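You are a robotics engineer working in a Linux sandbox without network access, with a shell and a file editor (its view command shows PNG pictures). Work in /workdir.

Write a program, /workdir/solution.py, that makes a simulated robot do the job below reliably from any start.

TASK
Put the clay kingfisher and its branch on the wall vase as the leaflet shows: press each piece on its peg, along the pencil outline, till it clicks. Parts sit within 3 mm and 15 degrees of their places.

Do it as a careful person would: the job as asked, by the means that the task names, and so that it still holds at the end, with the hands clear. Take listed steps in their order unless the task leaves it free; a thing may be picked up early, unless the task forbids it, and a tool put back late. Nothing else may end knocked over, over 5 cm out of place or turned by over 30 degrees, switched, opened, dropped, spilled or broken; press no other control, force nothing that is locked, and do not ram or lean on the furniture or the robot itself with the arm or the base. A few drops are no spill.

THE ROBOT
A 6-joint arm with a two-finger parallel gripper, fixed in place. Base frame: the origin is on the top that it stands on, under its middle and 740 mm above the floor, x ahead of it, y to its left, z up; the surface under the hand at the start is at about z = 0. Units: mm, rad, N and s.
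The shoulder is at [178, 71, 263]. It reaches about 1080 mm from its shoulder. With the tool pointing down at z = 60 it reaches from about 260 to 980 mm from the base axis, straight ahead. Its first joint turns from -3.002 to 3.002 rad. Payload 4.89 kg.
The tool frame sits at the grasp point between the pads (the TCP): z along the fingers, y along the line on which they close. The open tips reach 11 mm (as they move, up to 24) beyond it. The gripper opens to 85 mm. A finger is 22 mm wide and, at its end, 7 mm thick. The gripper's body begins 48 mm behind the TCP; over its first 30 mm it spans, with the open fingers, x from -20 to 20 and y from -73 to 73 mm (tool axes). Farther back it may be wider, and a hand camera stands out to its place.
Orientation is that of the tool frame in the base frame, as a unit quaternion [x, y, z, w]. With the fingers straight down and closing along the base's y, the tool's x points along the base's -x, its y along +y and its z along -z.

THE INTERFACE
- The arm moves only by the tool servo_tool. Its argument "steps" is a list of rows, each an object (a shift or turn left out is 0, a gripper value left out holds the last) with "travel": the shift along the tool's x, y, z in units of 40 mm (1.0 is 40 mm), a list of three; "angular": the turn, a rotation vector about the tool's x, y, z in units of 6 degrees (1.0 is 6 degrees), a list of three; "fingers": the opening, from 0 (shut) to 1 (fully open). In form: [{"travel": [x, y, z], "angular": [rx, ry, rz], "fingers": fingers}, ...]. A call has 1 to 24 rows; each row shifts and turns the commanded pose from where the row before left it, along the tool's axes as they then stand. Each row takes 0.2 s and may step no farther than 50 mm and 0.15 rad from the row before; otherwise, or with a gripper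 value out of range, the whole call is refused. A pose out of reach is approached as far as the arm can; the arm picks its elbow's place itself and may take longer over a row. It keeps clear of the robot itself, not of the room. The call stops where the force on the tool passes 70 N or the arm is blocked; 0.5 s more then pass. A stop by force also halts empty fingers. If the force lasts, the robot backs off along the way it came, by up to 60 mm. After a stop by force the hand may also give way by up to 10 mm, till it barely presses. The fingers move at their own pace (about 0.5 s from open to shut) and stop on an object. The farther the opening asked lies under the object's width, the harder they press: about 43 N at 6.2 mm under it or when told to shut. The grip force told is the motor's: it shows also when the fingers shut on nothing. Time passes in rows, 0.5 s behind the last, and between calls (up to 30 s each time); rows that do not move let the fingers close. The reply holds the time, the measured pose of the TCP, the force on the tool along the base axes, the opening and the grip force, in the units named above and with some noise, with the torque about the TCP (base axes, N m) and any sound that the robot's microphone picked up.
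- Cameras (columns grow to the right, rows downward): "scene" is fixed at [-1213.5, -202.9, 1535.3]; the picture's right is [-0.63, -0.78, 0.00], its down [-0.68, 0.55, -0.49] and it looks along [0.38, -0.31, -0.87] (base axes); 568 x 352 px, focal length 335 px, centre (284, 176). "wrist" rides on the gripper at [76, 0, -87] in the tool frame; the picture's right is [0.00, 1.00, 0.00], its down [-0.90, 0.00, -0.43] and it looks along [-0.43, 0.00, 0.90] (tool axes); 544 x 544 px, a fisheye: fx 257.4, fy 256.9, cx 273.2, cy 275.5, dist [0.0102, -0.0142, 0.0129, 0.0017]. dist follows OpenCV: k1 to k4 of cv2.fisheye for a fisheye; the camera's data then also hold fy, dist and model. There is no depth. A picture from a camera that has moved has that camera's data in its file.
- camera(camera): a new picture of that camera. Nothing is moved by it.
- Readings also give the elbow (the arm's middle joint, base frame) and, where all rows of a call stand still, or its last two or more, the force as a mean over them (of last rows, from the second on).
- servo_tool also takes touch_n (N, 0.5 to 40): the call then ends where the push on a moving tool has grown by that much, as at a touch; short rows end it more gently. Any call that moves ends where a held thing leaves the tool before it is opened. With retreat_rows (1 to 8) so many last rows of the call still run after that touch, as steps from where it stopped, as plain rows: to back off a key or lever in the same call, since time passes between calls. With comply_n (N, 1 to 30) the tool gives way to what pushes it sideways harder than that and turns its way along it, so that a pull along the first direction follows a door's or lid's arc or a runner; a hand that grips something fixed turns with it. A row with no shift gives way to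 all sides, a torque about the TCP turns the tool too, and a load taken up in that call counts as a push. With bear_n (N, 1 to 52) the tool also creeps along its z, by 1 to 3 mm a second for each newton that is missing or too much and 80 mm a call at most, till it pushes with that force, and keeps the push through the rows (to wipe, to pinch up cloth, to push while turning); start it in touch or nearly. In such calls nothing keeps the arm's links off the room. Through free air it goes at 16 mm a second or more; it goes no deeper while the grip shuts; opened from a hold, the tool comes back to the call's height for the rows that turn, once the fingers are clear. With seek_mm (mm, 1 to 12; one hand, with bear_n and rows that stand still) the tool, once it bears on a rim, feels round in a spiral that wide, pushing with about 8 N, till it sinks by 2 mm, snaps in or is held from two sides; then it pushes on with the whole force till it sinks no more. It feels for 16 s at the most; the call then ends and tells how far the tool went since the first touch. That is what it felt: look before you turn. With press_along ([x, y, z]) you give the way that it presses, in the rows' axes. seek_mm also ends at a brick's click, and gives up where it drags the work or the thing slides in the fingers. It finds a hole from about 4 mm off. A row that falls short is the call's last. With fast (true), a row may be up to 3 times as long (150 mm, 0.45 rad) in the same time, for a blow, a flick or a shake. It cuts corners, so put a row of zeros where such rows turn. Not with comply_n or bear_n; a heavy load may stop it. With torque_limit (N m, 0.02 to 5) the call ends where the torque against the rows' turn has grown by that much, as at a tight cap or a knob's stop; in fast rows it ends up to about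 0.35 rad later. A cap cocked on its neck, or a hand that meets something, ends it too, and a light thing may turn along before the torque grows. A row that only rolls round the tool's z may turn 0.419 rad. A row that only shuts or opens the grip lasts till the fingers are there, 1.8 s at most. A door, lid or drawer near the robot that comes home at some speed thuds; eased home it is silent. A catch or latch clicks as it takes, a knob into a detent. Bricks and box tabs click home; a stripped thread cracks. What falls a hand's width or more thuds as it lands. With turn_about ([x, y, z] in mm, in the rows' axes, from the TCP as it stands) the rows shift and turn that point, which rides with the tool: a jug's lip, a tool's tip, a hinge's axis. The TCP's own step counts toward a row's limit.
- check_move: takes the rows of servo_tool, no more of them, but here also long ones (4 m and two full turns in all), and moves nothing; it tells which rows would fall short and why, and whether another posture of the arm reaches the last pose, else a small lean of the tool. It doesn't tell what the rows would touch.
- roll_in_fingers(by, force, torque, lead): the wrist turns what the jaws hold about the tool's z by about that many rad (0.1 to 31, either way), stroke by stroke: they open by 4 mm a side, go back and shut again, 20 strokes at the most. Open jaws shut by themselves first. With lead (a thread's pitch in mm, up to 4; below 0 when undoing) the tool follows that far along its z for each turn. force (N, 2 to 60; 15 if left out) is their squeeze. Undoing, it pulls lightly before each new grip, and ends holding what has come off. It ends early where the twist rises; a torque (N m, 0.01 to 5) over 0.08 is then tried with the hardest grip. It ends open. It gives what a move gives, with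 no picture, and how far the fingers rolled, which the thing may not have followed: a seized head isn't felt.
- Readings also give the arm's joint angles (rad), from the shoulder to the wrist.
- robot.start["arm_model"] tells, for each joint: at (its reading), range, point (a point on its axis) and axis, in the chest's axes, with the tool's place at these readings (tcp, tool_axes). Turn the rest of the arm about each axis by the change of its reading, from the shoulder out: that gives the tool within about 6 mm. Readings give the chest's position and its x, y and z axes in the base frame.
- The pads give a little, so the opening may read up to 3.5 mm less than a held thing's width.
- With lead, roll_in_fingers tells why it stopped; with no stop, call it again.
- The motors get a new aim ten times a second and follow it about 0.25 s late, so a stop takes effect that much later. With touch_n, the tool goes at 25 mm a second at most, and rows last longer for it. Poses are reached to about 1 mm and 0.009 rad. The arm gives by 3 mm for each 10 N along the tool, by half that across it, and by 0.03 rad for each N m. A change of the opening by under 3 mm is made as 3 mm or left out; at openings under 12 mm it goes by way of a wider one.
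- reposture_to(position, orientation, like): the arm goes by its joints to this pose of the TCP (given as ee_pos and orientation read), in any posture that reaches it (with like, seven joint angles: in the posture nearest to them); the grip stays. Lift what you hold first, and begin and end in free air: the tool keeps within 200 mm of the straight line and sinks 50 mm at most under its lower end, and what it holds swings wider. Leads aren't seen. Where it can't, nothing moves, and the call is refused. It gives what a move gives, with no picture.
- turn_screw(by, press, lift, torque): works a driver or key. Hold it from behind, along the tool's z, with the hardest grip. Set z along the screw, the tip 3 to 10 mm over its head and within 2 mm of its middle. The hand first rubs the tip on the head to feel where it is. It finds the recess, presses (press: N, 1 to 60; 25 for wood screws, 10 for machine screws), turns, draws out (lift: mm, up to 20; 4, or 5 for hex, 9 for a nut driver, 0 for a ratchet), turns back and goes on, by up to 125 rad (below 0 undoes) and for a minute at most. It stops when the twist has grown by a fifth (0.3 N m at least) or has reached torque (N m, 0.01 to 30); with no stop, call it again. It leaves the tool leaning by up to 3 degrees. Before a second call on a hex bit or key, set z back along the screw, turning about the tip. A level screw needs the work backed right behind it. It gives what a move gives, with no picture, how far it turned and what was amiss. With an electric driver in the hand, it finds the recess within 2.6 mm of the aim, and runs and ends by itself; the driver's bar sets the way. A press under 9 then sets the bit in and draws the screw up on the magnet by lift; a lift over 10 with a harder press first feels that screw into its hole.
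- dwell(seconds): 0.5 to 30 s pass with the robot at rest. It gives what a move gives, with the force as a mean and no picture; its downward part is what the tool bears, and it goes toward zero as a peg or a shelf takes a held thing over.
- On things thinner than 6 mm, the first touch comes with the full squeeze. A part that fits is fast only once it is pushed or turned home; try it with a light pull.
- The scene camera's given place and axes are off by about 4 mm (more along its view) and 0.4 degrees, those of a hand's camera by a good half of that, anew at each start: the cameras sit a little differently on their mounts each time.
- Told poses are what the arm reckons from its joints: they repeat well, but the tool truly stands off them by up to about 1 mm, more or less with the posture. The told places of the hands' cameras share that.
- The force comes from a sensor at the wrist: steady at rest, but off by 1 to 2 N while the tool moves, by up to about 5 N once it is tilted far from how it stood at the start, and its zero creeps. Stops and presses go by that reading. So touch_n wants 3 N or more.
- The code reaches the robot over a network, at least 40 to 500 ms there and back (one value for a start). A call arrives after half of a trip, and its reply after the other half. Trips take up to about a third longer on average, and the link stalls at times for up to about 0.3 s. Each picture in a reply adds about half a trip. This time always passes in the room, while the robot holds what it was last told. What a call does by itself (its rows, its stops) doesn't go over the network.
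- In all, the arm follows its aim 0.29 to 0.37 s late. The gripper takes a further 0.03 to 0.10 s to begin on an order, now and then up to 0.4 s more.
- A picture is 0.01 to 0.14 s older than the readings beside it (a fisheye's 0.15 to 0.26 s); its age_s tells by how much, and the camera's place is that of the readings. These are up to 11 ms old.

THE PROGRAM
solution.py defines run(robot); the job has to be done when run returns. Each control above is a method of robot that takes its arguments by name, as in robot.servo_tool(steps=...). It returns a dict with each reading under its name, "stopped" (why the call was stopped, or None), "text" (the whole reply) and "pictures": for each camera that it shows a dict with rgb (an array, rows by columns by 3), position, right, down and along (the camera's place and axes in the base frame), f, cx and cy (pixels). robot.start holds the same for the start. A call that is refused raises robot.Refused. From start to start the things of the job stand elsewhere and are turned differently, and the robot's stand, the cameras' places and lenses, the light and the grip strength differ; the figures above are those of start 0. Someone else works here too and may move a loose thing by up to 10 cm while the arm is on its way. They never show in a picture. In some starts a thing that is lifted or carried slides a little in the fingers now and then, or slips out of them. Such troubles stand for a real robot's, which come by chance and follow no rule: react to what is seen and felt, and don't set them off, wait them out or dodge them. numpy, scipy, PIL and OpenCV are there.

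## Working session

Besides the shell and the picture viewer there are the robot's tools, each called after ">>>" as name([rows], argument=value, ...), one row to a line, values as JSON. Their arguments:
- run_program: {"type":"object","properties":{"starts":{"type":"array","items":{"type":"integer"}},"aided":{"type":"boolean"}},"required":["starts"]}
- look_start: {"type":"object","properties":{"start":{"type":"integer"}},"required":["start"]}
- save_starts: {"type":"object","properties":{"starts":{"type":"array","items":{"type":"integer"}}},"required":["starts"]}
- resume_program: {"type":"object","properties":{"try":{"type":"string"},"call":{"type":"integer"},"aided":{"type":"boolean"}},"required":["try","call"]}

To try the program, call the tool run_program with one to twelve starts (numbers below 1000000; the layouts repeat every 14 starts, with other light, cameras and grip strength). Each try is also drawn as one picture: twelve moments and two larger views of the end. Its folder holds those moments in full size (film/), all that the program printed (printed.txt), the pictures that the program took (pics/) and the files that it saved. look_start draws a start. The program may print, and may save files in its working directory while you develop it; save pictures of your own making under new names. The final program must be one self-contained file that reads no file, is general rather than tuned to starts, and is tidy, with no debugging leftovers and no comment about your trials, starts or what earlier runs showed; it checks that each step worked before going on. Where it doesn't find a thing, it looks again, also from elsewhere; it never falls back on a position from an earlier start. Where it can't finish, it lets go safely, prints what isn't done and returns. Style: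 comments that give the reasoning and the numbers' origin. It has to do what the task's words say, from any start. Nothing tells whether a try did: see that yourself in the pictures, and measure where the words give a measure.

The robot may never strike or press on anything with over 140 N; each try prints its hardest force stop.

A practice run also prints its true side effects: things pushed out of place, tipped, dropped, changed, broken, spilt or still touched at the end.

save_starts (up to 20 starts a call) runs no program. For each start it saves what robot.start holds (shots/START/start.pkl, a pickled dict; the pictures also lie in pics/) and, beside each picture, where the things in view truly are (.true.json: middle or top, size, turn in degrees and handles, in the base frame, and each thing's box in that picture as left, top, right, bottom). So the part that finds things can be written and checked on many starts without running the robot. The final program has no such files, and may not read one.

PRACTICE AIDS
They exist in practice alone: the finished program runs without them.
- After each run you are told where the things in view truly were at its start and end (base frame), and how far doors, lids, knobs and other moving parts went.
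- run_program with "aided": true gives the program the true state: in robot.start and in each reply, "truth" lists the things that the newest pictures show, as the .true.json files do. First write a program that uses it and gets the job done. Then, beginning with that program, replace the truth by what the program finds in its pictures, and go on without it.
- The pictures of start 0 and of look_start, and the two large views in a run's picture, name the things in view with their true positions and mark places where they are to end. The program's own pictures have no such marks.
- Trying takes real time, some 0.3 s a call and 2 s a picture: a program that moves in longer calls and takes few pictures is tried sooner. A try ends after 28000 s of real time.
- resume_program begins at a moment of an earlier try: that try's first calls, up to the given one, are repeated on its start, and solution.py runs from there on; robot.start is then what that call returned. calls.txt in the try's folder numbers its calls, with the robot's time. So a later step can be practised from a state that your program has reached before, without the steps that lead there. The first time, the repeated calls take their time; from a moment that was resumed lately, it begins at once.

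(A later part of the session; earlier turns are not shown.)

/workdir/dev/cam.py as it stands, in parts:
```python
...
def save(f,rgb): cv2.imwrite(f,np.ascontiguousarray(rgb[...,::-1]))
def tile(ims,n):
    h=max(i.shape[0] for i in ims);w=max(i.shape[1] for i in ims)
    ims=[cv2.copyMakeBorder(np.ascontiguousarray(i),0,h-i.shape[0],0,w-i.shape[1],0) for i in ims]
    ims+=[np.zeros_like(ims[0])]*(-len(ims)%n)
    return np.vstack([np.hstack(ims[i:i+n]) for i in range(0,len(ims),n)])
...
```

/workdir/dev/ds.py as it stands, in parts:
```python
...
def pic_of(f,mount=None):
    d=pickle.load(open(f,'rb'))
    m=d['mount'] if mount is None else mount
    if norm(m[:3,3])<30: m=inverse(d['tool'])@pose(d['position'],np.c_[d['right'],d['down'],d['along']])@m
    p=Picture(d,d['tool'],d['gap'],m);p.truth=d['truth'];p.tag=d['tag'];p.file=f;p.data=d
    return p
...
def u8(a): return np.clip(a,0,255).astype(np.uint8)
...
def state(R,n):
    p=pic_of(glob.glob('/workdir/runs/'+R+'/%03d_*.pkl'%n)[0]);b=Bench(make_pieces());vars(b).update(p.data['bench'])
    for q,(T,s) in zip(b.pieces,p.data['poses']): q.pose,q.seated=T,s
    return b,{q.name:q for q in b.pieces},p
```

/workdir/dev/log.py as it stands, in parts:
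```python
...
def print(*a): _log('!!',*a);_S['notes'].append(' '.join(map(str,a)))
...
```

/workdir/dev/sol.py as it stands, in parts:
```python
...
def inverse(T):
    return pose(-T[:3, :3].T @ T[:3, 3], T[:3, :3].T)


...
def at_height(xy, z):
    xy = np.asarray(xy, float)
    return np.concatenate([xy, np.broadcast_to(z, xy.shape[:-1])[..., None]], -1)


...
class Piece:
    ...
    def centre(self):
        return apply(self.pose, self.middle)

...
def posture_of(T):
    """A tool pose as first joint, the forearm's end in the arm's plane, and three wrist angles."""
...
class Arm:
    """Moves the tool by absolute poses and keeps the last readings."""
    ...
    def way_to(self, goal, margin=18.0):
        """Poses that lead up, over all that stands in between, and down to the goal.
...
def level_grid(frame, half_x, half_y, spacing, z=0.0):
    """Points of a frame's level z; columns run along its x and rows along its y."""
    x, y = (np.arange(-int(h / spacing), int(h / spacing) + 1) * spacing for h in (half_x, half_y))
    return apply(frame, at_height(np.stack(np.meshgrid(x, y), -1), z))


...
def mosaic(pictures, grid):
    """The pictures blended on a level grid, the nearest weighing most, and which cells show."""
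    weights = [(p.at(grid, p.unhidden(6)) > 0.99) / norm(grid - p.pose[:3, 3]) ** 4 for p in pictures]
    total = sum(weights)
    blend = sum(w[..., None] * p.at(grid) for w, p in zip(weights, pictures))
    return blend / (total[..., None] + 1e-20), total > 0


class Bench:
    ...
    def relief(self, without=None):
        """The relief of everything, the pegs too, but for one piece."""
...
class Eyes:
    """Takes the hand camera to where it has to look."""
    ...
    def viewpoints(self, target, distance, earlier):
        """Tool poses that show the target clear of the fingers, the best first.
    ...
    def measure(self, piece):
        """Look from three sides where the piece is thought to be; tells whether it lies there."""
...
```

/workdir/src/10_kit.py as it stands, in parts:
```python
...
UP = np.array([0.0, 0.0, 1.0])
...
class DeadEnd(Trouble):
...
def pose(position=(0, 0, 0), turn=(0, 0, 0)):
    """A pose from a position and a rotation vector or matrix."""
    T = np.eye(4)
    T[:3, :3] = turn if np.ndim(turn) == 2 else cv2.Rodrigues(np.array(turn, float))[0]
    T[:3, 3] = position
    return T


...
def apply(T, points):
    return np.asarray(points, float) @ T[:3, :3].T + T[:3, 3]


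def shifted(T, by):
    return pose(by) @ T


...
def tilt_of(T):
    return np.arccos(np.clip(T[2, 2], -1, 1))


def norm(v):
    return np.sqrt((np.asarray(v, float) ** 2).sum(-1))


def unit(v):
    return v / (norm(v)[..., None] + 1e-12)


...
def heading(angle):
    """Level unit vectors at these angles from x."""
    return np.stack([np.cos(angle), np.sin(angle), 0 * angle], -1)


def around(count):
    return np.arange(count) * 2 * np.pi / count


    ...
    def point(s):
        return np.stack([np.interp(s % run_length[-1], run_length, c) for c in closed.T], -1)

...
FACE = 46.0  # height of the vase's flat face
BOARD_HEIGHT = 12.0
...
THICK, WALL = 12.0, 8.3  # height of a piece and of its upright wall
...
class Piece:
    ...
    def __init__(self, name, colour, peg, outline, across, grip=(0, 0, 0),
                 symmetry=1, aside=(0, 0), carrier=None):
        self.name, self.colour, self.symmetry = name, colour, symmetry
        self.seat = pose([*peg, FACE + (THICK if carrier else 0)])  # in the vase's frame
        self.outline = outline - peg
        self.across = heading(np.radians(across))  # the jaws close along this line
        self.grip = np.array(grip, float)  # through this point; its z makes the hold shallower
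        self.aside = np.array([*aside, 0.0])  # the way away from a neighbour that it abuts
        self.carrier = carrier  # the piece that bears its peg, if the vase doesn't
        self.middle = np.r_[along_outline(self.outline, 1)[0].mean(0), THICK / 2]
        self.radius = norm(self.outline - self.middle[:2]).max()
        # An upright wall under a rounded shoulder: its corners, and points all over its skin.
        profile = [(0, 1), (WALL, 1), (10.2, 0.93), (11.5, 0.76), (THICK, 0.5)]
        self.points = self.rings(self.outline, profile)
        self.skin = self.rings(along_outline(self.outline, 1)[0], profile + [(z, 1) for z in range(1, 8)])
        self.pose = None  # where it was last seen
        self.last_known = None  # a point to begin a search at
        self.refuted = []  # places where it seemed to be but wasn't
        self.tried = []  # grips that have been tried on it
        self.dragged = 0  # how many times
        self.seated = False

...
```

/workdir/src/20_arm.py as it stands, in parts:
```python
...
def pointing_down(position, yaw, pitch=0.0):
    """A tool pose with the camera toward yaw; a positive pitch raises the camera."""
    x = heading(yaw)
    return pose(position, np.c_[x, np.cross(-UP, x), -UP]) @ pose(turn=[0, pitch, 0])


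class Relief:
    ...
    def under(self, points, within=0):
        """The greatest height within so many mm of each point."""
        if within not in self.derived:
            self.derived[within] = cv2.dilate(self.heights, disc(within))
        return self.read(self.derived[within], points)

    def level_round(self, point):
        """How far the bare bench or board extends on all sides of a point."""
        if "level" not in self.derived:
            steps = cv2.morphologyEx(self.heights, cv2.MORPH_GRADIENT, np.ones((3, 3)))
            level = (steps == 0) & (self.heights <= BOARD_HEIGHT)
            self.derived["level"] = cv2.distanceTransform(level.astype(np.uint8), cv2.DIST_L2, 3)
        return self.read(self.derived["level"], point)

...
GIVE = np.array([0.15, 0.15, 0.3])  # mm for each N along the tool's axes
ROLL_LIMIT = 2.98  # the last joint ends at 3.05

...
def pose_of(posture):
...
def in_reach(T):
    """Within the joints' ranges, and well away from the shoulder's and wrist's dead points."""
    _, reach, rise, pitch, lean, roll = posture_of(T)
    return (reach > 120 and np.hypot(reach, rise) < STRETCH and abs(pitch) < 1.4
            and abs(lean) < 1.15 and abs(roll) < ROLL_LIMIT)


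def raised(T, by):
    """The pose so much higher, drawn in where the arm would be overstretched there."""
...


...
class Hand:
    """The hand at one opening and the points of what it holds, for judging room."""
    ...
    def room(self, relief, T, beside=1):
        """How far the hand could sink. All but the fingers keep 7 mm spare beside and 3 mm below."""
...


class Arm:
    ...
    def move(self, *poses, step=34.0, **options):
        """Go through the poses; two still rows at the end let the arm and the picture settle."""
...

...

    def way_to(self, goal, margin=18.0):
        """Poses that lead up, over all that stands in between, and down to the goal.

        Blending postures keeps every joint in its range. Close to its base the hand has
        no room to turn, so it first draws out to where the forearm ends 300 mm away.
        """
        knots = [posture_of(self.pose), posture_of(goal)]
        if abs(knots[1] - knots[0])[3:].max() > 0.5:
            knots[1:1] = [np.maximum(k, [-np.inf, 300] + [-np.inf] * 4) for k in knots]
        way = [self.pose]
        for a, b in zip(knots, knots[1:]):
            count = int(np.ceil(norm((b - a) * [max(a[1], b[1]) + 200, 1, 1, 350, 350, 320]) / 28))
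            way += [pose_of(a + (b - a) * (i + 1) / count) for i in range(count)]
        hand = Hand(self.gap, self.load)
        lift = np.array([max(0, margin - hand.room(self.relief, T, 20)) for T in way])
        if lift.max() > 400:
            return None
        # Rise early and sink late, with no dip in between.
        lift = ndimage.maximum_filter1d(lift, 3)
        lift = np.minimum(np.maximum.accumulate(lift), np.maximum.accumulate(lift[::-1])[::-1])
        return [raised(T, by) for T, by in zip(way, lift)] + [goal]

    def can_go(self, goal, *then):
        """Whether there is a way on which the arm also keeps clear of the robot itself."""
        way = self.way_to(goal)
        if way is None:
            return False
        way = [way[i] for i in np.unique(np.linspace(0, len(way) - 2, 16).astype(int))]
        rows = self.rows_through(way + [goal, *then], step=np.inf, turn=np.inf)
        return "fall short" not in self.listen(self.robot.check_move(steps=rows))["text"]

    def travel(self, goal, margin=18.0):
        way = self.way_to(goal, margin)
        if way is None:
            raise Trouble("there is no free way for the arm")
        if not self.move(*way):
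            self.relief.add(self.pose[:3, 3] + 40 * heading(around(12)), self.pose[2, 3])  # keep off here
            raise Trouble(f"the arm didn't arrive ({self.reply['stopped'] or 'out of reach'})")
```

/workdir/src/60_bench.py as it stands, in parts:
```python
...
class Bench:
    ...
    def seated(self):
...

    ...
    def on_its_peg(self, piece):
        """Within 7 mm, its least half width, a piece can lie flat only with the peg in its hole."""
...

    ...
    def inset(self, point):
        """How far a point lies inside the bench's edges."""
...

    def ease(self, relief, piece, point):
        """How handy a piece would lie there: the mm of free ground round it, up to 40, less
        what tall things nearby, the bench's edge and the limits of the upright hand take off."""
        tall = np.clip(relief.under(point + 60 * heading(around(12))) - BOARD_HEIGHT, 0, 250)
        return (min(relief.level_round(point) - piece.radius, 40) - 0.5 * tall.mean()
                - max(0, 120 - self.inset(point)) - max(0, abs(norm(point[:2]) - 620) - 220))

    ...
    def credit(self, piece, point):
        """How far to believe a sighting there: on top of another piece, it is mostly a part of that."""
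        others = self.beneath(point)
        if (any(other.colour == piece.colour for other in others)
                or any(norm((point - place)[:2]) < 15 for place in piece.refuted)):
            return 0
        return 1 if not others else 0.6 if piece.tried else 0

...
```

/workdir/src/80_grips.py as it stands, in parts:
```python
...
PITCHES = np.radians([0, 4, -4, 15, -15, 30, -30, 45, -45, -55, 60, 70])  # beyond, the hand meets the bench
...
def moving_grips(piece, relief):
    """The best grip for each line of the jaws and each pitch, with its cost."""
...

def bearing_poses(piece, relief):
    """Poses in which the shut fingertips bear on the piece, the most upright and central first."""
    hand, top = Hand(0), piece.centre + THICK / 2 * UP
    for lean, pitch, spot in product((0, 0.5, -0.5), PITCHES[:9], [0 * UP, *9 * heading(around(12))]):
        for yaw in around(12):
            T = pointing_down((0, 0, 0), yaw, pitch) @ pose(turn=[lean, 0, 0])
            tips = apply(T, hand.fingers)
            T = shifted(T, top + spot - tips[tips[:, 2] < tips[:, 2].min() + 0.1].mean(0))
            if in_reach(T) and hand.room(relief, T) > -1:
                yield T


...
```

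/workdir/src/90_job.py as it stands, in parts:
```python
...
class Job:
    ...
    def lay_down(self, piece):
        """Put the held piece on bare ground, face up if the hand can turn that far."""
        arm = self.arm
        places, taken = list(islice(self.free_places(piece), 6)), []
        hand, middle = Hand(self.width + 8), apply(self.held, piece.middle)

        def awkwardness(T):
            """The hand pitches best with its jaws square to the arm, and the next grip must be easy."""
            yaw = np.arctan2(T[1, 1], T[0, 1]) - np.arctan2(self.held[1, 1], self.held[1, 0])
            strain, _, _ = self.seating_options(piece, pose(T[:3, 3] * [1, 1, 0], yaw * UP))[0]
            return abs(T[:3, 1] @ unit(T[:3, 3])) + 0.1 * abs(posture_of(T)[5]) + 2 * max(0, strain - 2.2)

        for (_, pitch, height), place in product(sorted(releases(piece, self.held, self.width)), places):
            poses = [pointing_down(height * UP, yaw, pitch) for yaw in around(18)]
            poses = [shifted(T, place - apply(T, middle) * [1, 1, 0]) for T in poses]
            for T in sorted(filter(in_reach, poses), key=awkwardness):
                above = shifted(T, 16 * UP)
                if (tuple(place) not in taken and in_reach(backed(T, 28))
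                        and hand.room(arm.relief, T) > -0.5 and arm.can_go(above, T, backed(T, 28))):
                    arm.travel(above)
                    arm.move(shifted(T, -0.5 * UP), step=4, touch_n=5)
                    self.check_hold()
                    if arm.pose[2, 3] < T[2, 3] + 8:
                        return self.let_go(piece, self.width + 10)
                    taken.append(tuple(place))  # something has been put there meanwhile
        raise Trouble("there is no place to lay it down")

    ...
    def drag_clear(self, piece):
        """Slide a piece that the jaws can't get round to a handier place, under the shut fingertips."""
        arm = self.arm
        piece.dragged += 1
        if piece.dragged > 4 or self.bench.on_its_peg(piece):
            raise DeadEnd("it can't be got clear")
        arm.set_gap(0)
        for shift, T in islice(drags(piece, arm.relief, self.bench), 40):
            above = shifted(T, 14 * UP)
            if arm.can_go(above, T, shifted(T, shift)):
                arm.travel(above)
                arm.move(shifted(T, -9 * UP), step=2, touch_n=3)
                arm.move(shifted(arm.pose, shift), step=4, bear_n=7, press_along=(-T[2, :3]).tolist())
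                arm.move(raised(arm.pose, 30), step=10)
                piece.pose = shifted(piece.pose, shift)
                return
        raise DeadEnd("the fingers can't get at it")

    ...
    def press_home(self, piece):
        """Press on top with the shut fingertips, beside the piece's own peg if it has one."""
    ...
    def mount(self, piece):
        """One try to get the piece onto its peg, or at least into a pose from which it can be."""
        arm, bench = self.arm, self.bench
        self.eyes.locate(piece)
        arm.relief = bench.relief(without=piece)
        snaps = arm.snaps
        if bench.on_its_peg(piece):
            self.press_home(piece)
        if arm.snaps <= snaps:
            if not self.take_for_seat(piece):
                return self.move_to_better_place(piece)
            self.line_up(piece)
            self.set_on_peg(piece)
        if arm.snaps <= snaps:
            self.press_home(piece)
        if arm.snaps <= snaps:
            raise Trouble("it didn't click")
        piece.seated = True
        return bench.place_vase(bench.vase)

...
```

```bash
cd /workdir && grep -B4 "wasn't found" runs/018_start24/log.txt | grep -v pic | grep -B1 '^!!' | grep -v '^--' | cut -c1-60 | paste - - | head -7; cat > /tmp/s.py <<'E'
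from ds import *
b,P,p=state('018_start24',105)
class R: start=dict(ee_pos=p.tool[:3,3],orientation=Rotation.from_matrix(p.tool[:3,:3]).as_quat(),finger_gap=85,wrist_force=[0,0,0],text='')
a=Arm(R);a.relief=b.relief();e=Eyes.__new__(Eyes);e.arm=a;e.bench=b
print(posture_of(a.pose).round(2),P['twig'].centre.round())
V=e.viewpoints(P['twig'].centre,150,[]);print(len(V))
for T in V[:2]:
    w=a.way_to(T);print(posture_of(T).round(2),w and np.array([x[:3,3] for x in w[::6]]).round().tolist())
E
dev/py /tmp/s.py; grep -A14 '^DROP body' runs/018_start19/log.txt | grep -B1 -A1 'heard' | cut -c1-140;  grep -B4 '^DROP body' runs/018_start19/log.txt | cut -c1-110
```

```text
      1054.5 11  [377.4 241.5 125.8] F [0. 1. 0.] gap 85.2  	!! wing: it wasn't found
      1258.7 11  [296.7 357.8 119. ] F [ 0. -0.  0.] gap 85.	!! twig: it wasn't found
      1395.6 11  [273.4 345.5 125.9] F [-1.  1.  0.] gap 85.	!! branch: it wasn't found
      1490.4 11  [296.3 358.9 119.2] F [0. 1. 1.] gap 85.2  	!! yellow leaf: it wasn't found
      1607.1 11  [378.1 240.8 125.1] F [-0.  0.  0.] gap 85.	!! green leaf: it wasn't found
      1772.2 21  [303.8 159.1 124.8] F [0. 0. 0.] gap 85.2  	!! left flower: it wasn't found
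      2295.6 23  [ 652.3 -792.7   93.6] F [-0. -0.  0.] gap 	!! wing: it wasn't found
[  0.31 275.05 104.39   0.    -0.     1.36] [ 818. -523.   18.]
310
[ -0.83 780.48  59.98   0.     0.     1.79] None
[ -0.81 748.58  59.98   0.     0.     2.33] None
  inhand 0.45904180086075436 [0.81 0.43 0.56 0.23 0.45] [0.1 0.5 0. ] [0. 0. 0.]
  vase [-0.   0.2  0. ] [0. 0. 0.] 0.90
      160.5 6  [ 681.7 -258.3   84.6] F [-1.  0.  0.] gap 58.1  
      162.1 2  [ 681.4 -257.9   85.8] F [-0. -0.  3.] gap 0.0 ['heard: snap'] 
DROP body [-26. -17.  86.]
```

```bash
cd /workdir && python3 - <<'E'
import sys;sys.path.insert(0,'dev');from ed import *
between('src/20_arm.py','    def way_to(','    def can_go','''    def lifted_way(self, knots, margin):
        """Poses along blended postures, which keeps the joints in range, each raised over what
        stands there, and the way's length; that is endless if a wall is in between."""
        way = [self.pose]
        for a, b in zip(knots, knots[1:]):
            levers = [max(a[1], b[1]) + 200, 1, 1, 350, 350, 320]
            count = int(np.ceil(norm((b - a) * levers) / STRIDE))
            way += [pose_of(a + (b - a) * (i + 1) / count) for i in range(count)]
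        hand = Hand(self.gap, self.load)
        lift = np.array([max(0, margin - hand.room(self.relief, T, 20)) for T in way])
        if lift.max() > 400:
            return None, np.inf
        # Rise early and sink late, with no dip in between.
        lift = ndimage.maximum_filter1d(lift, 3)
        lift = np.minimum(np.maximum.accumulate(lift), np.maximum.accumulate(lift[::-1])[::-1])
        return [raised(T, by) for T, by in zip(way, lift)], STRIDE * len(way) + 2 * lift.max()

    def way_to(self, goal, margin=18.0):
        """Poses that lead to a point over the goal, straight or with the arm drawn in, or None.

        Close to its base the hand has no room to turn, so for a turn it first draws out to
        where the forearm ends 300 mm away.
        """
        start, end = posture_of(self.pose), posture_of(goal)
        nearest, ways = 300 * (abs(end - start)[3:].max() > 0.5), []
        for farthest in (np.inf, 500, 300):
            between = np.array([start, end])
            between[:, 1] = np.clip(between[:, 1], nearest, farthest)
            ways.append(self.lifted_way([start, *between, end], margin))
        return min(ways, key=lambda way: way[1])[0]

''')
p='src/20_arm.py'
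sub(p,'len(way) - 2, 16','len(way) - 1, 16')
sub(p,'if not self.move(*way):','if not self.move(*way, goal):')
sub(p,'''ROLL_LIMIT = 2.98''','''STRIDE = 28.0  # for each row of a journey, slow enough for a force stop to be gentle
ROLL_LIMIT = 2.98''')
p='src/60_bench.py'
sub(p,'''        tall = np.clip(relief.under(point + 60 * heading(around(12))) - BOARD_HEIGHT, 0, 250)
        return (min(relief.level_round(point) - piece.radius, 40) - 0.5 * tall.mean()
                - max(0, 120 - self.inset(point)) - max(0, abs(norm(point[:2]) - 620) - 220))''','''        tall = np.clip(relief.under(point + 75 * heading(around(16))).max() - BOARD_HEIGHT, 0, 250)
        return (min(relief.level_round(point) - piece.radius, 40) - 0.5 * tall
                - max(0, 120 - self.inset(point)) - max(0, abs(norm(point[:2]) - 640) - 250))''')
sub(p,'''        if (any(other.colour == piece.colour for other in others)
                or any(norm((point - place)[:2]) < 15 for place in piece.refuted)):
            return 0
        return 1 if not others else 0.6 if piece.tried else 0''','''        lookalikes = [other.centre for other in others if other.colour == piece.colour]
        if any(norm((point - place)[:2]) < 15 for place in piece.refuted + lookalikes):
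            return 0
        return 1 if not others else 0.6 if piece.tried else 0  # only what was carried can fall there''')
between('src/80_grips.py','def bearing_poses(',None,'''def bearing_poses(piece, way):
    """Poses in which the shut fingertips bear on a piece that is to go that way, the best first.

    On its rear shoulder they can't slip off ahead of it; elsewhere they may fit better.
    """
    rear = 0.7 * ((apply(piece.pose, piece.points) - piece.centre) @ way).min() * way
    spots = sorted([rear, *9 * heading(around(8))], key=lambda spot: norm(spot - rear))
    fingers = Hand(0).fingers
    for spot, lean, pitch, yaw in product(spots, (0, 0.5, -0.5), PITCHES[:9], around(12)):
        T = pointing_down((0, 0, 0), yaw, pitch) @ pose(turn=[lean, 0, 0])
        tips = apply(T, fingers)
        lowest = tips[tips[:, 2] < tips[:, 2].min() + 2].mean(0)
        yield shifted(T, piece.centre + THICK / 2 * UP + spot - lowest)


def drags(piece, relief, bench):
    """Shifts along the ground that make a piece handier, the best first, with poses to make them in."""
    hand, skin = Hand(0), apply(piece.pose, piece.skin)

    def merit(shift):
        swept = skin + np.linspace(0.2, 1, 5)[:, None, None] * shift
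        rubbing = (relief.under(swept, 1) > swept[..., 2] + 1).mean(1).max()
        repeats = sum(norm(shift - earlier) < 0.6 * norm(shift) for earlier in piece.dragged)
        return (bench.ease(relief, piece, piece.centre + shift)
                - 300 * rubbing - 0.1 * norm(shift) - 15 * repeats)

    # A piece that catches on a peg takes the vase along, so on the vase it goes only a little way.
    lengths = (12,) if piece.centre[2] > FACE else (25, 50, 80)
    shifts = [length * way for way in heading(around(24)) for length in lengths]
    for shift in sorted(shifts, key=merit, reverse=True)[:12]:
        for T in bearing_poses(piece, unit(shift)):
            way = (shifted(T, share * shift) for share in (0, 1, 0.5, 0.25, 0.75))
            if all(in_reach(at) and hand.room(relief, at) > -2 for at in way):
                yield shift, T


''')
sub('src/10_kit.py','self.dragged = 0  # how many times','self.dragged = []  # and shifts')
p='src/90_job.py'
sub(p,'''        piece.dragged += 1
        if piece.dragged > 4 or''','''        if len(piece.dragged) == 4 or''')
sub(p,'''                arm.travel(above)
                arm.move(shifted(T, -9''','''                piece.dragged.append(shift)
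                arm.travel(above)
                arm.move(shifted(T, -9''')
sub(p,'''        if bench.on_its_peg(piece):
            self.press_home(piece)
''','''        if bench.on_its_peg(piece):
            snaps = min(snaps, len(bench.seated()))  # it may have snapped during a mishap
            self.press_home(piece)
''')
E
cat > /tmp/s.py <<'E'
from ds import *
import time
R='018_start26';f=sorted(glob.glob('/workdir/runs/'+R+'/*upper-flower-measure.pkl'))[2];b,P,p=state(R,int(os.path.basename(f)[:3]))
pc=P['upper flower'];pc.pose=pose([867,-459,0]);t=time.time();rel=b.relief(without=pc)
D=list(islice(drags(pc,rel,b),2));print([(s.round(),T[:3,3].round(),round(180-np.degrees(tilt_of(T)))) for s,T in D],time.time()-t)
for f in (.6,1): pc.pose=pose([867,-459,0]+f*D[0][0]);print(len(list(moving_grips(pc,rel))))
b,P,p=state('018_start24',105)
class R: start=dict(ee_pos=p.tool[:3,3],orientation=Rotation.from_matrix(p.tool[:3,:3]).as_quat(),finger_gap=85,wrist_force=[0,0,0],text='')
a=Arm(R);a.relief=b.relief();e=Eyes.__new__(Eyes);e.arm=a;e.bench=b
T=e.viewpoints(P['twig'].centre,150,[])[0];a.way_to(T);t=time.time();w=a.way_to(T);print(time.time()-t,np.array([x[:3,3] for x in w[::9]]).round().tolist())
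E
dev/py /tmp/s.py; rm -rf runs/016_*; bash dev/build.sh dev/log.py
```

```text
[(array([-25., -43.,   0.]), array([ 871., -462.,   36.]), 29), (array([-25., -43.,   0.]), array([ 875., -465.,   38.]), 32)] 0.49012112617492676
7
21
0.05864429473876953 [[377.0, 242.0, 126.0], [462.0, 71.0, 107.0], [459.0, -123.0, 89.0], [518.0, -304.0, 93.0], [680.0, -482.0, 81.0]]
```

>>> run_program(starts=[29,33,36,40,31,32,34,39], aided=true)

```text
start 29: the program ran to its end; ended at 1236 s after 648 calls; force stops 0; side effects: none; picture: runs/019_start29/film.png
truly, at the start (base frame, mm): terracotta wall vase middle [696.0, -244.0, 26.0], turned -42.0 degrees; clay kingfisher body middle [365.0, -177.0, 15.0], turned 115.0 degrees; clay kingfisher tail middle [506.0, -140.0, 18.0], turned -1.0 degrees; clay kingfisher head middle [494.0, 90.0, 20.0], turned 21.0 degrees; clay kingfisher beak middle [486.0, -46.0, 18.0], turned -75.0 degrees; clay kingfisher wing middle [632.0, 62.0, 16.0], turned -8.0 degrees; clay kingfisher eye middle [403.0, 17.0, 18.0], turned 140.0 degrees; long clay branch middle [817.0, -519.0, 18.0], turned -33.0 degrees; short clay twig middle [959.0, -453.0, 18.0], turned 112.0 degrees; green clay leaf middle [847.0, -595.0, 18.0], turned 56.0 degrees; yellow clay leaf middle [705.0, -574.0, 6.0], turned 148.0 degrees; clay fish middle [591.0, -7.0, 18.0], turned 91.0 degrees; pink clay flower middle [516.0, -412.0, 6.0], turned -80.0 degrees; pink clay flower middle [738.0, -485.0, 18.0], turned 179.0 degrees; pink clay flower middle [881.0, -476.0, 18.0], turned -85.0 degrees
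truly, at the end (base frame, mm): terracotta wall vase middle [696.0, -242.0, 26.0], turned -42.0 degrees; clay kingfisher body middle [663.0, -240.0, 54.0], turned -42.0 degrees; clay kingfisher tail middle [614.0, -281.0, 52.0], turned -42.0 degrees; clay kingfisher head middle [706.0, -201.0, 54.0], turned -42.0 degrees; clay kingfisher beak middle [745.0, -240.0, 52.0], turned -43.0 degrees; clay kingfisher wing middle [660.0, -237.0, 63.0], turned -42.0 degrees; clay kingfisher eye middle [713.0, -206.0, 63.0], turned -176.0 degrees; long clay branch middle [701.0, -288.0, 52.0], turned -43.0 degrees; short clay twig middle [658.0, -305.0, 52.0], turned -42.0 degrees; green clay leaf middle [716.0, -260.0, 52.0], turned -43.0 degrees; yellow clay leaf middle [707.0, -317.0, 52.0], turned -38.0 degrees; clay fish middle [629.0, -327.0, 52.0], turned -42.0 degrees; pink clay flower middle [600.0, -252.0, 52.0], turned -43.0 degrees; pink clay flower middle [748.0, -275.0, 52.0], turned -115.0 degrees; pink clay flower middle [680.0, -343.0, 52.0], turned 173.0 degrees; foliage ware board middle [893.0, -443.0, 6.0], turned -46.0 degrees
NOT SEATED [] t 1235.5 cpu 88 pics 94 seeks ['yellow leaf', 'green leaf'] ['All pieces have clicked home.']

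start 33: the program ran to its end; ended at 1016 s after 564 calls; force stops 0; side effects: none; picture: runs/019_start33/film.png
truly, at the start (base frame, mm): terracotta wall vase middle [713.0, -264.0, 26.0], turned -45.0 degrees; clay kingfisher body middle [501.0, 82.0, 20.0], turned -112.0 degrees; clay kingfisher tail middle [393.0, -167.0, 18.0], turned 175.0 degrees; clay kingfisher head middle [432.0, -7.0, 20.0], turned -50.0 degrees; clay kingfisher beak middle [487.0, -61.0, 18.0], turned -77.0 degrees; clay kingfisher wing middle [535.0, -188.0, 18.0], turned -18.0 degrees; clay kingfisher eye middle [360.0, -63.0, 18.0], turned -88.0 degrees; long clay branch middle [944.0, -551.0, 18.0], turned -23.0 degrees; short clay twig middle [584.0, -573.0, 6.0], turned 90.0 degrees; green clay leaf middle [848.0, -588.0, 18.0], turned -17.0 degrees; yellow clay leaf middle [794.0, -460.0, 18.0], turned 11.0 degrees; clay fish middle [606.0, -142.0, 18.0], turned 1.0 degrees; pink clay flower middle [582.0, -464.0, 6.0], turned 28.0 degrees; pink clay flower middle [809.0, -369.0, 18.0], turned 24.0 degrees; pink clay flower middle [863.0, -416.0, 18.0], turned 32.0 degrees; bird ware board middle [507.0, -62.0, 6.0], turned -47.0 degrees
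truly, at the end (base frame, mm): terracotta wall vase middle [704.0, -264.0, 26.0], turned -46.0 degrees; clay kingfisher body middle [671.0, -260.0, 54.0], turned -46.0 degrees; clay kingfisher tail middle [620.0, -297.0, 52.0], turned -46.0 degrees; clay kingfisher head middle [717.0, -224.0, 54.0], turned -47.0 degrees; clay kingfisher beak middle [753.0, -266.0, 52.0], turned -46.0 degrees; clay kingfisher wing middle [668.0, -256.0, 63.0], turned -45.0 degrees; clay kingfisher eye middle [724.0, -229.0, 63.0], turned 59.0 degrees; long clay branch middle [706.0, -310.0, 52.0], turned -46.0 degrees; short clay twig middle [662.0, -324.0, 52.0], turned -46.0 degrees; green clay leaf middle [723.0, -283.0, 52.0], turned -46.0 degrees; yellow clay leaf middle [710.0, -339.0, 52.0], turned -46.0 degrees; clay fish middle [632.0, -344.0, 52.0], turned -46.0 degrees; pink clay flower middle [608.0, -266.0, 52.0], turned 27.0 degrees; pink clay flower middle [754.0, -299.0, 52.0], turned 97.0 degrees; pink clay flower middle [682.0, -363.0, 52.0], turned 26.0 degrees; foliage ware board middle [909.0, -449.0, 6.0], turned -45.0 degrees
NOT SEATED [] t 1015.7 cpu 69 pics 82 seeks ['green leaf', 'left flower'] ['All pieces have clicked home.']

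start 36: the program ran to its end; ended at 1093 s after 614 calls; force stops 0; side effects: none; picture: runs/019_start36/film.png
truly, at the start (base frame, mm): terracotta wall vase middle [603.0, -425.0, 26.0], turned -45.0 degrees; clay kingfisher body middle [347.0, -406.0, 19.0], turned 173.0 degrees; clay kingfisher tail middle [397.0, -323.0, 18.0], turned -156.0 degrees; clay kingfisher head middle [528.0, -282.0, 20.0], turned -131.0 degrees; clay kingfisher beak middle [380.0, -223.0, 18.0], turned -75.0 degrees; clay kingfisher wing middle [487.0, -88.0, 18.0], turned 50.0 degrees; clay kingfisher eye middle [308.0, -499.0, 6.0], turned -121.0 degrees; long clay branch middle [414.0, -587.0, 6.0], turned -83.0 degrees; short clay twig middle [658.0, -645.0, 18.0], turned 13.0 degrees; green clay leaf middle [774.0, -477.0, 18.0], turned 161.0 degrees; yellow clay leaf middle [459.0, -673.0, 6.0], turned -110.0 degrees; clay fish middle [330.0, -141.0, 18.0], turned -19.0 degrees; pink clay flower middle [540.0, -630.0, 6.0], turned 178.0 degrees; pink clay flower middle [617.0, -757.0, 6.0], turned -98.0 degrees; pink clay flower middle [799.0, -735.0, 18.0], turned -24.0 degrees; bird ware board middle [400.0, -223.0, 6.0], turned -45.0 degrees
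truly, at the end (base frame, mm): terracotta wall vase middle [601.0, -423.0, 26.0], turned -45.0 degrees; clay kingfisher body middle [568.0, -420.0, 54.0], turned -45.0 degrees; clay kingfisher tail middle [518.0, -458.0, 52.0], turned -45.0 degrees; clay kingfisher head middle [613.0, -382.0, 54.0], turned -45.0 degrees; clay kingfisher beak middle [651.0, -423.0, 52.0], turned -45.0 degrees; clay kingfisher wing middle [565.0, -416.0, 63.0], turned -44.0 degrees; clay kingfisher eye middle [620.0, -387.0, 63.0], turned 161.0 degrees; long clay branch middle [604.0, -469.0, 52.0], turned -45.0 degrees; short clay twig middle [560.0, -484.0, 52.0], turned -45.0 degrees; green clay leaf middle [621.0, -442.0, 52.0], turned -45.0 degrees; yellow clay leaf middle [609.0, -498.0, 52.0], turned -45.0 degrees; clay fish middle [531.0, -505.0, 52.0], turned -45.0 degrees; pink clay flower middle [580.0, -523.0, 52.0], turned 171.0 degrees; pink clay flower middle [505.0, -428.0, 52.0], turned 27.0 degrees; pink clay flower middle [652.0, -458.0, 52.0], turned -44.0 degrees; foliage ware board middle [803.0, -626.0, 6.0], turned -45.0 degrees
NOT SEATED [] t 1093.3 cpu 83 pics 91 seeks None ["fish: the jaws didn't close on it as they should", 'All pieces have clicked home.']

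start 40: the program ran to its end; ended at 1458 s after 722 calls; force stops 0; side effects: none; picture: runs/019_start40/film.png
truly, at the start (base frame, mm): terracotta wall vase middle [498.0, -452.0, 26.0], turned -45.0 degrees; clay kingfisher body middle [182.0, -410.0, 8.0], turned -132.0 degrees; clay kingfisher tail middle [211.0, -200.0, 18.0], turned -4.0 degrees; clay kingfisher head middle [407.0, -324.0, 20.0], turned -94.0 degrees; clay kingfisher beak middle [274.0, -258.0, 18.0], turned -75.0 degrees; clay kingfisher wing middle [286.0, -383.0, 18.0], turned -114.0 degrees; clay kingfisher eye middle [332.0, -128.0, 18.0], turned -126.0 degrees; long clay branch middle [793.0, -635.0, 18.0], turned 82.0 degrees; short clay twig middle [437.0, -731.0, 6.0], turned -26.0 degrees; green clay leaf middle [564.0, -748.0, 18.0], turned 80.0 degrees; yellow clay leaf middle [532.0, -872.0, 6.0], turned 35.0 degrees; clay fish middle [319.0, -633.0, 6.0], turned 150.0 degrees; pink clay flower middle [579.0, -601.0, 18.0], turned -8.0 degrees; pink clay flower middle [692.0, -487.0, 18.0], turned -166.0 degrees; kingfisher leaflet middle [675.0, -258.0, 133.0], turned -44.0 degrees; bird ware board middle [293.0, -258.0, 6.0], turned -45.0 degrees
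truly, at the end (base frame, mm): terracotta wall vase middle [498.0, -451.0, 26.0], turned -45.0 degrees; clay kingfisher body middle [464.0, -448.0, 54.0], turned -45.0 degrees; clay kingfisher tail middle [414.0, -486.0, 52.0], turned -44.0 degrees; clay kingfisher head middle [509.0, -411.0, 54.0], turned -45.0 degrees; clay kingfisher beak middle [547.0, -452.0, 52.0], turned -45.0 degrees; clay kingfisher wing middle [462.0, -444.0, 63.0], turned -44.0 degrees; clay kingfisher eye middle [516.0, -416.0, 63.0], turned 85.0 degrees; long clay branch middle [500.0, -498.0, 52.0], turned -45.0 degrees; short clay twig middle [457.0, -512.0, 52.0], turned -45.0 degrees; green clay leaf middle [517.0, -470.0, 52.0], turned -45.0 degrees; yellow clay leaf middle [505.0, -526.0, 52.0], turned -44.0 degrees; clay fish middle [427.0, -533.0, 52.0], turned -44.0 degrees; pink clay flower middle [478.0, -552.0, 52.0], turned -44.0 degrees; pink clay flower middle [549.0, -486.0, 52.0], turned -45.0 degrees; pink clay flower middle [401.0, -457.0, 52.0], turned -118.0 degrees; foliage ware board middle [696.0, -661.0, 6.0], turned -45.0 degrees
NOT SEATED [] t 1457.5 cpu 90 pics 101 seeks ['upper flower'] ['lower flower: it has slid in the fingers', 'All pieces have clicked home.']

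start 31: the program ran to its end; ended at 1361 s after 683 calls; force stops 0; side effects: none; picture: runs/019_start31/film.png
truly, at the start (base frame, mm): terracotta wall vase middle [625.0, -166.0, 26.0], turned -43.0 degrees; clay kingfisher body middle [530.0, 114.0, 20.0], turned 85.0 degrees; clay kingfisher tail middle [311.0, -36.0, 18.0], turned 138.0 degrees; clay kingfisher head middle [331.0, 75.0, 20.0], turned 18.0 degrees; clay kingfisher beak middle [415.0, 25.0, 18.0], turned -75.0 degrees; clay kingfisher wing middle [400.0, 160.0, 18.0], turned -100.0 degrees; clay kingfisher eye middle [494.0, -358.0, 6.0], turned 162.0 degrees; long clay branch middle [686.0, -622.0, 6.0], turned 132.0 degrees; short clay twig middle [852.0, -472.0, 18.0], turned 33.0 degrees; green clay leaf middle [711.0, -432.0, 18.0], turned -82.0 degrees; yellow clay leaf middle [804.0, -325.0, 18.0], turned -167.0 degrees; clay fish middle [342.0, -127.0, 13.0], turned -132.0 degrees; pink clay flower middle [922.0, -379.0, 18.0], turned 138.0 degrees; pink clay flower middle [929.0, -309.0, 18.0], turned -112.0 degrees
truly, at the end (base frame, mm): terracotta wall vase middle [624.0, -165.0, 26.0], turned -43.0 degrees; clay kingfisher body middle [591.0, -163.0, 54.0], turned -42.0 degrees; clay kingfisher tail middle [542.0, -203.0, 52.0], turned -43.0 degrees; clay kingfisher head middle [634.0, -124.0, 54.0], turned -43.0 degrees; clay kingfisher beak middle [674.0, -163.0, 52.0], turned -42.0 degrees; clay kingfisher wing middle [588.0, -159.0, 63.0], turned -42.0 degrees; clay kingfisher eye middle [642.0, -129.0, 63.0], turned -36.0 degrees; long clay branch middle [629.0, -211.0, 52.0], turned -43.0 degrees; short clay twig middle [586.0, -227.0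, 52.0], turned -43.0 degrees; green clay leaf middle [645.0, -183.0, 52.0], turned -43.0 degrees; yellow clay leaf middle [634.0, -240.0, 52.0], turned -43.0 degrees; clay fish middle [557.0, -249.0, 52.0], turned -42.0 degrees; pink clay flower middle [608.0, -265.0, 52.0], turned 100.0 degrees; pink clay flower middle [677.0, -197.0, 52.0], turned 28.0 degrees; pink clay flower middle [528.0, -174.0, 52.0], turned -115.0 degrees; bird ware board middle [435.0, 25.0, 6.0], turned -45.0 degrees
NOT SEATED [] t 1360.7 cpu 88 pics 98 seeks None ['All pieces have clicked home.']

start 32: the program ran to its end; ended at 1502 s after 808 calls; force stops 0; side effects: none; picture: runs/019_start32/film.png
truly, at the start (base frame, mm): terracotta wall vase middle [483.0, -310.0, 26.0], turned -48.0 degrees; clay kingfisher body middle [227.0, -309.0, 15.0], turned 34.0 degrees; clay kingfisher tail middle [183.0, -160.0, 18.0], turned 98.0 degrees; clay kingfisher head middle [344.0, 21.0, 20.0], turned -97.0 degrees; clay kingfisher beak middle [274.0, -116.0, 18.0], turned -75.0 degrees; clay kingfisher wing middle [182.0, -69.0, 18.0], turned -55.0 degrees; clay kingfisher eye middle [303.0, -273.0, 18.0], turned -173.0 degrees; long clay branch middle [710.0, -489.0, 18.0], turned -122.0 degrees; short clay twig middle [639.0, -706.0, 13.0], turned 176.0 degrees; green clay leaf middle [495.0, -495.0, 6.0], turned -85.0 degrees; yellow clay leaf middle [766.0, -444.0, 18.0], turned 165.0 degrees; clay fish middle [450.0, -131.0, 18.0], turned -137.0 degrees; pink clay flower middle [773.0, -550.0, 18.0], turned 50.0 degrees; pink clay flower middle [725.0, -558.0, 18.0], turned -58.0 degrees; pink clay flower middle [436.0, -723.0, 6.0], turned 5.0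 degrees
truly, at the end (base frame, mm): terracotta wall vase middle [483.0, -309.0, 26.0], turned -48.0 degrees; clay kingfisher body middle [450.0, -304.0, 54.0], turned -48.0 degrees; clay kingfisher tail middle [398.0, -340.0, 52.0], turned -47.0 degrees; clay kingfisher head middle [497.0, -269.0, 54.0], turned -48.0 degrees; clay kingfisher beak middle [532.0, -312.0, 52.0], turned -48.0 degrees; clay kingfisher wing middle [448.0, -300.0, 63.0], turned -46.0 degrees; clay kingfisher eye middle [504.0, -274.0, 63.0], turned 13.0 degrees; long clay branch middle [484.0, -356.0, 52.0], turned -48.0 degrees; short clay twig middle [439.0, -368.0, 52.0], turned -47.0 degrees; green clay leaf middle [502.0, -329.0, 52.0], turned -48.0 degrees; yellow clay leaf middle [487.0, -384.0, 52.0], turned -48.0 degrees; clay fish middle [409.0, -388.0, 52.0], turned -48.0 degrees; pink clay flower middle [458.0, -408.0, 52.0], turned 24.0 degrees; pink clay flower middle [387.0, -310.0, 52.0], turned -48.0 degrees; pink clay flower middle [436.0, -723.0, 6.0], turned 5.0 degrees; foliage ware board middle [696.0, -520.0, 6.0], turned -45.0 degrees
NOT SEATED ['upper flower'] t 1501.6 cpu 168 pics 119 seeks ['wing', 'green leaf'] ['lower flower: it has slid in the fingers', "upper flower: the fingers can't get at it", "upper flower: the fingers can't get at it", "upper flower: the fingers can't get at it", 'Not on the vase: upper flower']

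start 34: the program ran to its end; ended at 1213 s after 672 calls; force stops 0; side effects: none; picture: runs/019_start34/film.png
truly, at the start (base frame, mm): terracotta wall vase middle [633.0, -171.0, 26.0], turned -43.0 degrees; clay kingfisher body middle [417.0, -117.0, 20.0], turned -152.0 degrees; clay kingfisher tail middle [376.0, 147.0, 18.0], turned 75.0 degrees; clay kingfisher head middle [468.0, -275.0, 8.0], turned 39.0 degrees; clay kingfisher beak middle [415.0, 25.0, 18.0], turned -75.0 degrees; clay kingfisher wing middle [543.0, 123.0, 18.0], turned 152.0 degrees; clay kingfisher eye middle [314.0, 144.0, 6.0], turned 77.0 degrees; long clay branch middle [669.0, -468.0, 13.0], turned -151.0 degrees; short clay twig middle [584.0, -512.0, 6.0], turned 91.0 degrees; green clay leaf middle [754.0, -355.0, 18.0], turned 145.0 degrees; yellow clay leaf middle [892.0, -376.0, 18.0], turned 2.0 degrees; clay fish middle [452.0, -30.0, 18.0], turned -106.0 degrees; pink clay flower middle [988.0, -241.0, 6.0], turned 117.0 degrees; pink clay flower middle [807.0, -175.0, 6.0], turned -6.0 degrees; pink clay flower middle [924.0, -288.0, 18.0], turned -156.0 degrees; kingfisher leaflet middle [836.0, 2.0, 133.0], turned -45.0 degrees
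truly, at the end (base frame, mm): terracotta wall vase middle [633.0, -170.0, 26.0], turned -42.0 degrees; clay kingfisher body middle [599.0, -168.0, 54.0], turned -42.0 degrees; clay kingfisher tail middle [551.0, -208.0, 52.0], turned -42.0 degrees; clay kingfisher head middle [642.0, -129.0, 54.0], turned -42.0 degrees; clay kingfisher beak middle [682.0, -168.0, 52.0], turned -42.0 degrees; clay kingfisher wing middle [596.0, -164.0, 63.0], turned -42.0 degrees; clay kingfisher eye middle [650.0, -133.0, 63.0], turned 70.0 degrees; long clay branch middle [637.0, -216.0, 52.0], turned -42.0 degrees; short clay twig middle [594.0, -232.0, 52.0], turned -42.0 degrees; green clay leaf middle [653.0, -187.0, 52.0], turned -43.0 degrees; yellow clay leaf middle [643.0, -244.0, 52.0], turned -42.0 degrees; clay fish middle [566.0, -255.0, 52.0], turned -43.0 degrees; pink clay flower middle [616.0, -271.0, 52.0], turned 173.0 degrees; pink clay flower middle [685.0, -201.0, 52.0], turned 29.0 degrees; pink clay flower middle [536.0, -179.0, 52.0], turned 173.0 degrees; foliage ware board middle [838.0, -378.0, 6.0], turned -45.0 degrees
NOT SEATED [] t 1213.0 cpu 99 pics 98 seeks ['yellow leaf'] ['wing: it has slid in the fingers', 'All pieces have clicked home.']

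start 39: the program ran to its end; ended at 1384 s after 751 calls; force stops 0; side effects: none; picture: runs/019_start39/film.png
truly, at the start (base frame, mm): terracotta wall vase middle [625.0, 74.0, 26.0], turned 0.0 degrees; clay kingfisher body middle [403.0, -48.0, 20.0], turned -152.0 degrees; clay kingfisher tail middle [490.0, -19.0, 11.0], turned 173.0 degrees; clay kingfisher head middle [285.0, 171.0, 20.0], turned 0.0 degrees; clay kingfisher beak middle [326.0, 61.0, 18.0], turned -30.0 degrees; clay kingfisher wing middle [452.0, -229.0, 6.0], turned 138.0 degrees; clay kingfisher eye middle [528.0, -104.0, 6.0], turned -87.0 degrees; long clay branch middle [805.0, 81.0, 18.0], turned 164.0 degrees; short clay twig middle [772.0, -124.0, 14.0], turned -111.0 degrees; green clay leaf middle [913.0, 183.0, 18.0], turned -168.0 degrees; yellow clay leaf middle [998.0, -22.0, 18.0], turned 21.0 degrees; clay fish middle [183.0, 128.0, 6.0], turned 95.0 degrees; pink clay flower middle [977.0, 106.0, 18.0], turned -131.0 degrees; pink clay flower middle [823.0, -62.0, 18.0], turned 140.0 degrees; pink clay flower middle [872.0, 134.0, 18.0], turned 100.0 degrees; kingfisher leaflet middle [607.0, 346.0, 133.0], turned -1.0 degrees
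truly, at the end (base frame, mm): terracotta wall vase middle [625.0, 73.0, 26.0], turned 1.0 degrees; clay kingfisher body middle [599.0, 52.0, 54.0], turned 0.0 degrees; clay kingfisher tail middle [591.0, -11.0, 52.0], turned 0.0 degrees; clay kingfisher head middle [604.0, 110.0, 54.0], turned 0.0 degrees; clay kingfisher beak middle [659.0, 108.0, 52.0], turned 1.0 degrees; clay kingfisher wing middle [594.0, 52.0, 63.0], turned 1.0 degrees; clay kingfisher eye middle [612.0, 111.0, 63.0], turned -130.0 degrees; long clay branch middle [660.0, 42.0, 52.0], turned 0.0 degrees; short clay twig middle [639.0, 1.0, 52.0], turned 1.0 degrees; green clay leaf middle [651.0, 74.0, 52.0], turned 0.0 degrees; yellow clay leaf middle [683.0, 26.0, 52.0], turned 1.0 degrees; clay fish middle [634.0, -35.0, 52.0], turned 0.0 degrees; pink clay flower middle [682.0, -11.0, 52.0], turned 72.0 degrees; pink clay flower middle [684.0, 86.0, 52.0], turned 145.0 degrees; pink clay flower middle [560.0, 1.0, 52.0], turned 144.0 degrees; foliage ware board middle [899.0, 57.0, 6.0], turned 3.0 degrees
NOT SEATED [] t 1384.0 cpu 101 pics 107 seeks ['green leaf', 'fish'] ['head: the fingers met something', 'beak: the fingers met something', 'All pieces have clicked home.']
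```

```bash
cd /workdir; cat > /tmp/s.py <<'E'
from ds import *
ims=[]
for d in sorted(glob.glob('/workdir/runs/01[89]_*')):
    R=os.path.basename(d);fs=sorted(glob.glob(d+'/[0-9]*_survey*.pkl'))
    n=int(os.path.basename(fs[-1])[:3])+1
    b,P,p=state(R,n);t=apply(inverse(b.vase),at_height(b.top,0))
    print(R[9:],t[:,:2].round().astype(int).tolist())
    if R in('019_start32',):
        rgb,seen=mosaic([pic_of(f) for f in fs],level_grid(b.vase,800,600,2.,0));im=u8(rgb*1.2).copy()
        cv2.polylines(im,[((t[:,:2]+[800,600])/2).astype(np.int32)],True,(255,0,0));ims.append(im[::-1])
save('/tmp/a.png',tile(ims,1))
E
dev/py /tmp/s.py
```

```text
15 [[-818, -371], [592, -426], [622, 356], [-788, 411]]
19 [[-776, -396], [580, -396], [580, 371], [-776, 371]]
24 [[-728, -387], [579, -428], [603, 347], [-704, 388]]
26 [[-800, -412], [600, -412], [600, 363], [-800, 363]]
29 [[-776, -368], [589, -425], [622, 350], [-743, 408]]
31 [[-544, -389], [601, -426], [626, 356], [-518, 393]]
32 [[-904, -290], [516, -676], [741, 149], [-680, 535]]
33 [[-776, -396], [580, -396], [580, 371], [-776, 371]]
34 [[-548, -388], [589, -428], [617, 342], [-521, 382]]
36 [[-800, -408], [596, -408], [596, 363], [-800, 363]]
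39 [[-592, -404], [600, -404], [600, 371], [-592, 371]]
40 [[-800, -417], [602, -411], [599, 367], [-803, 360]]
```

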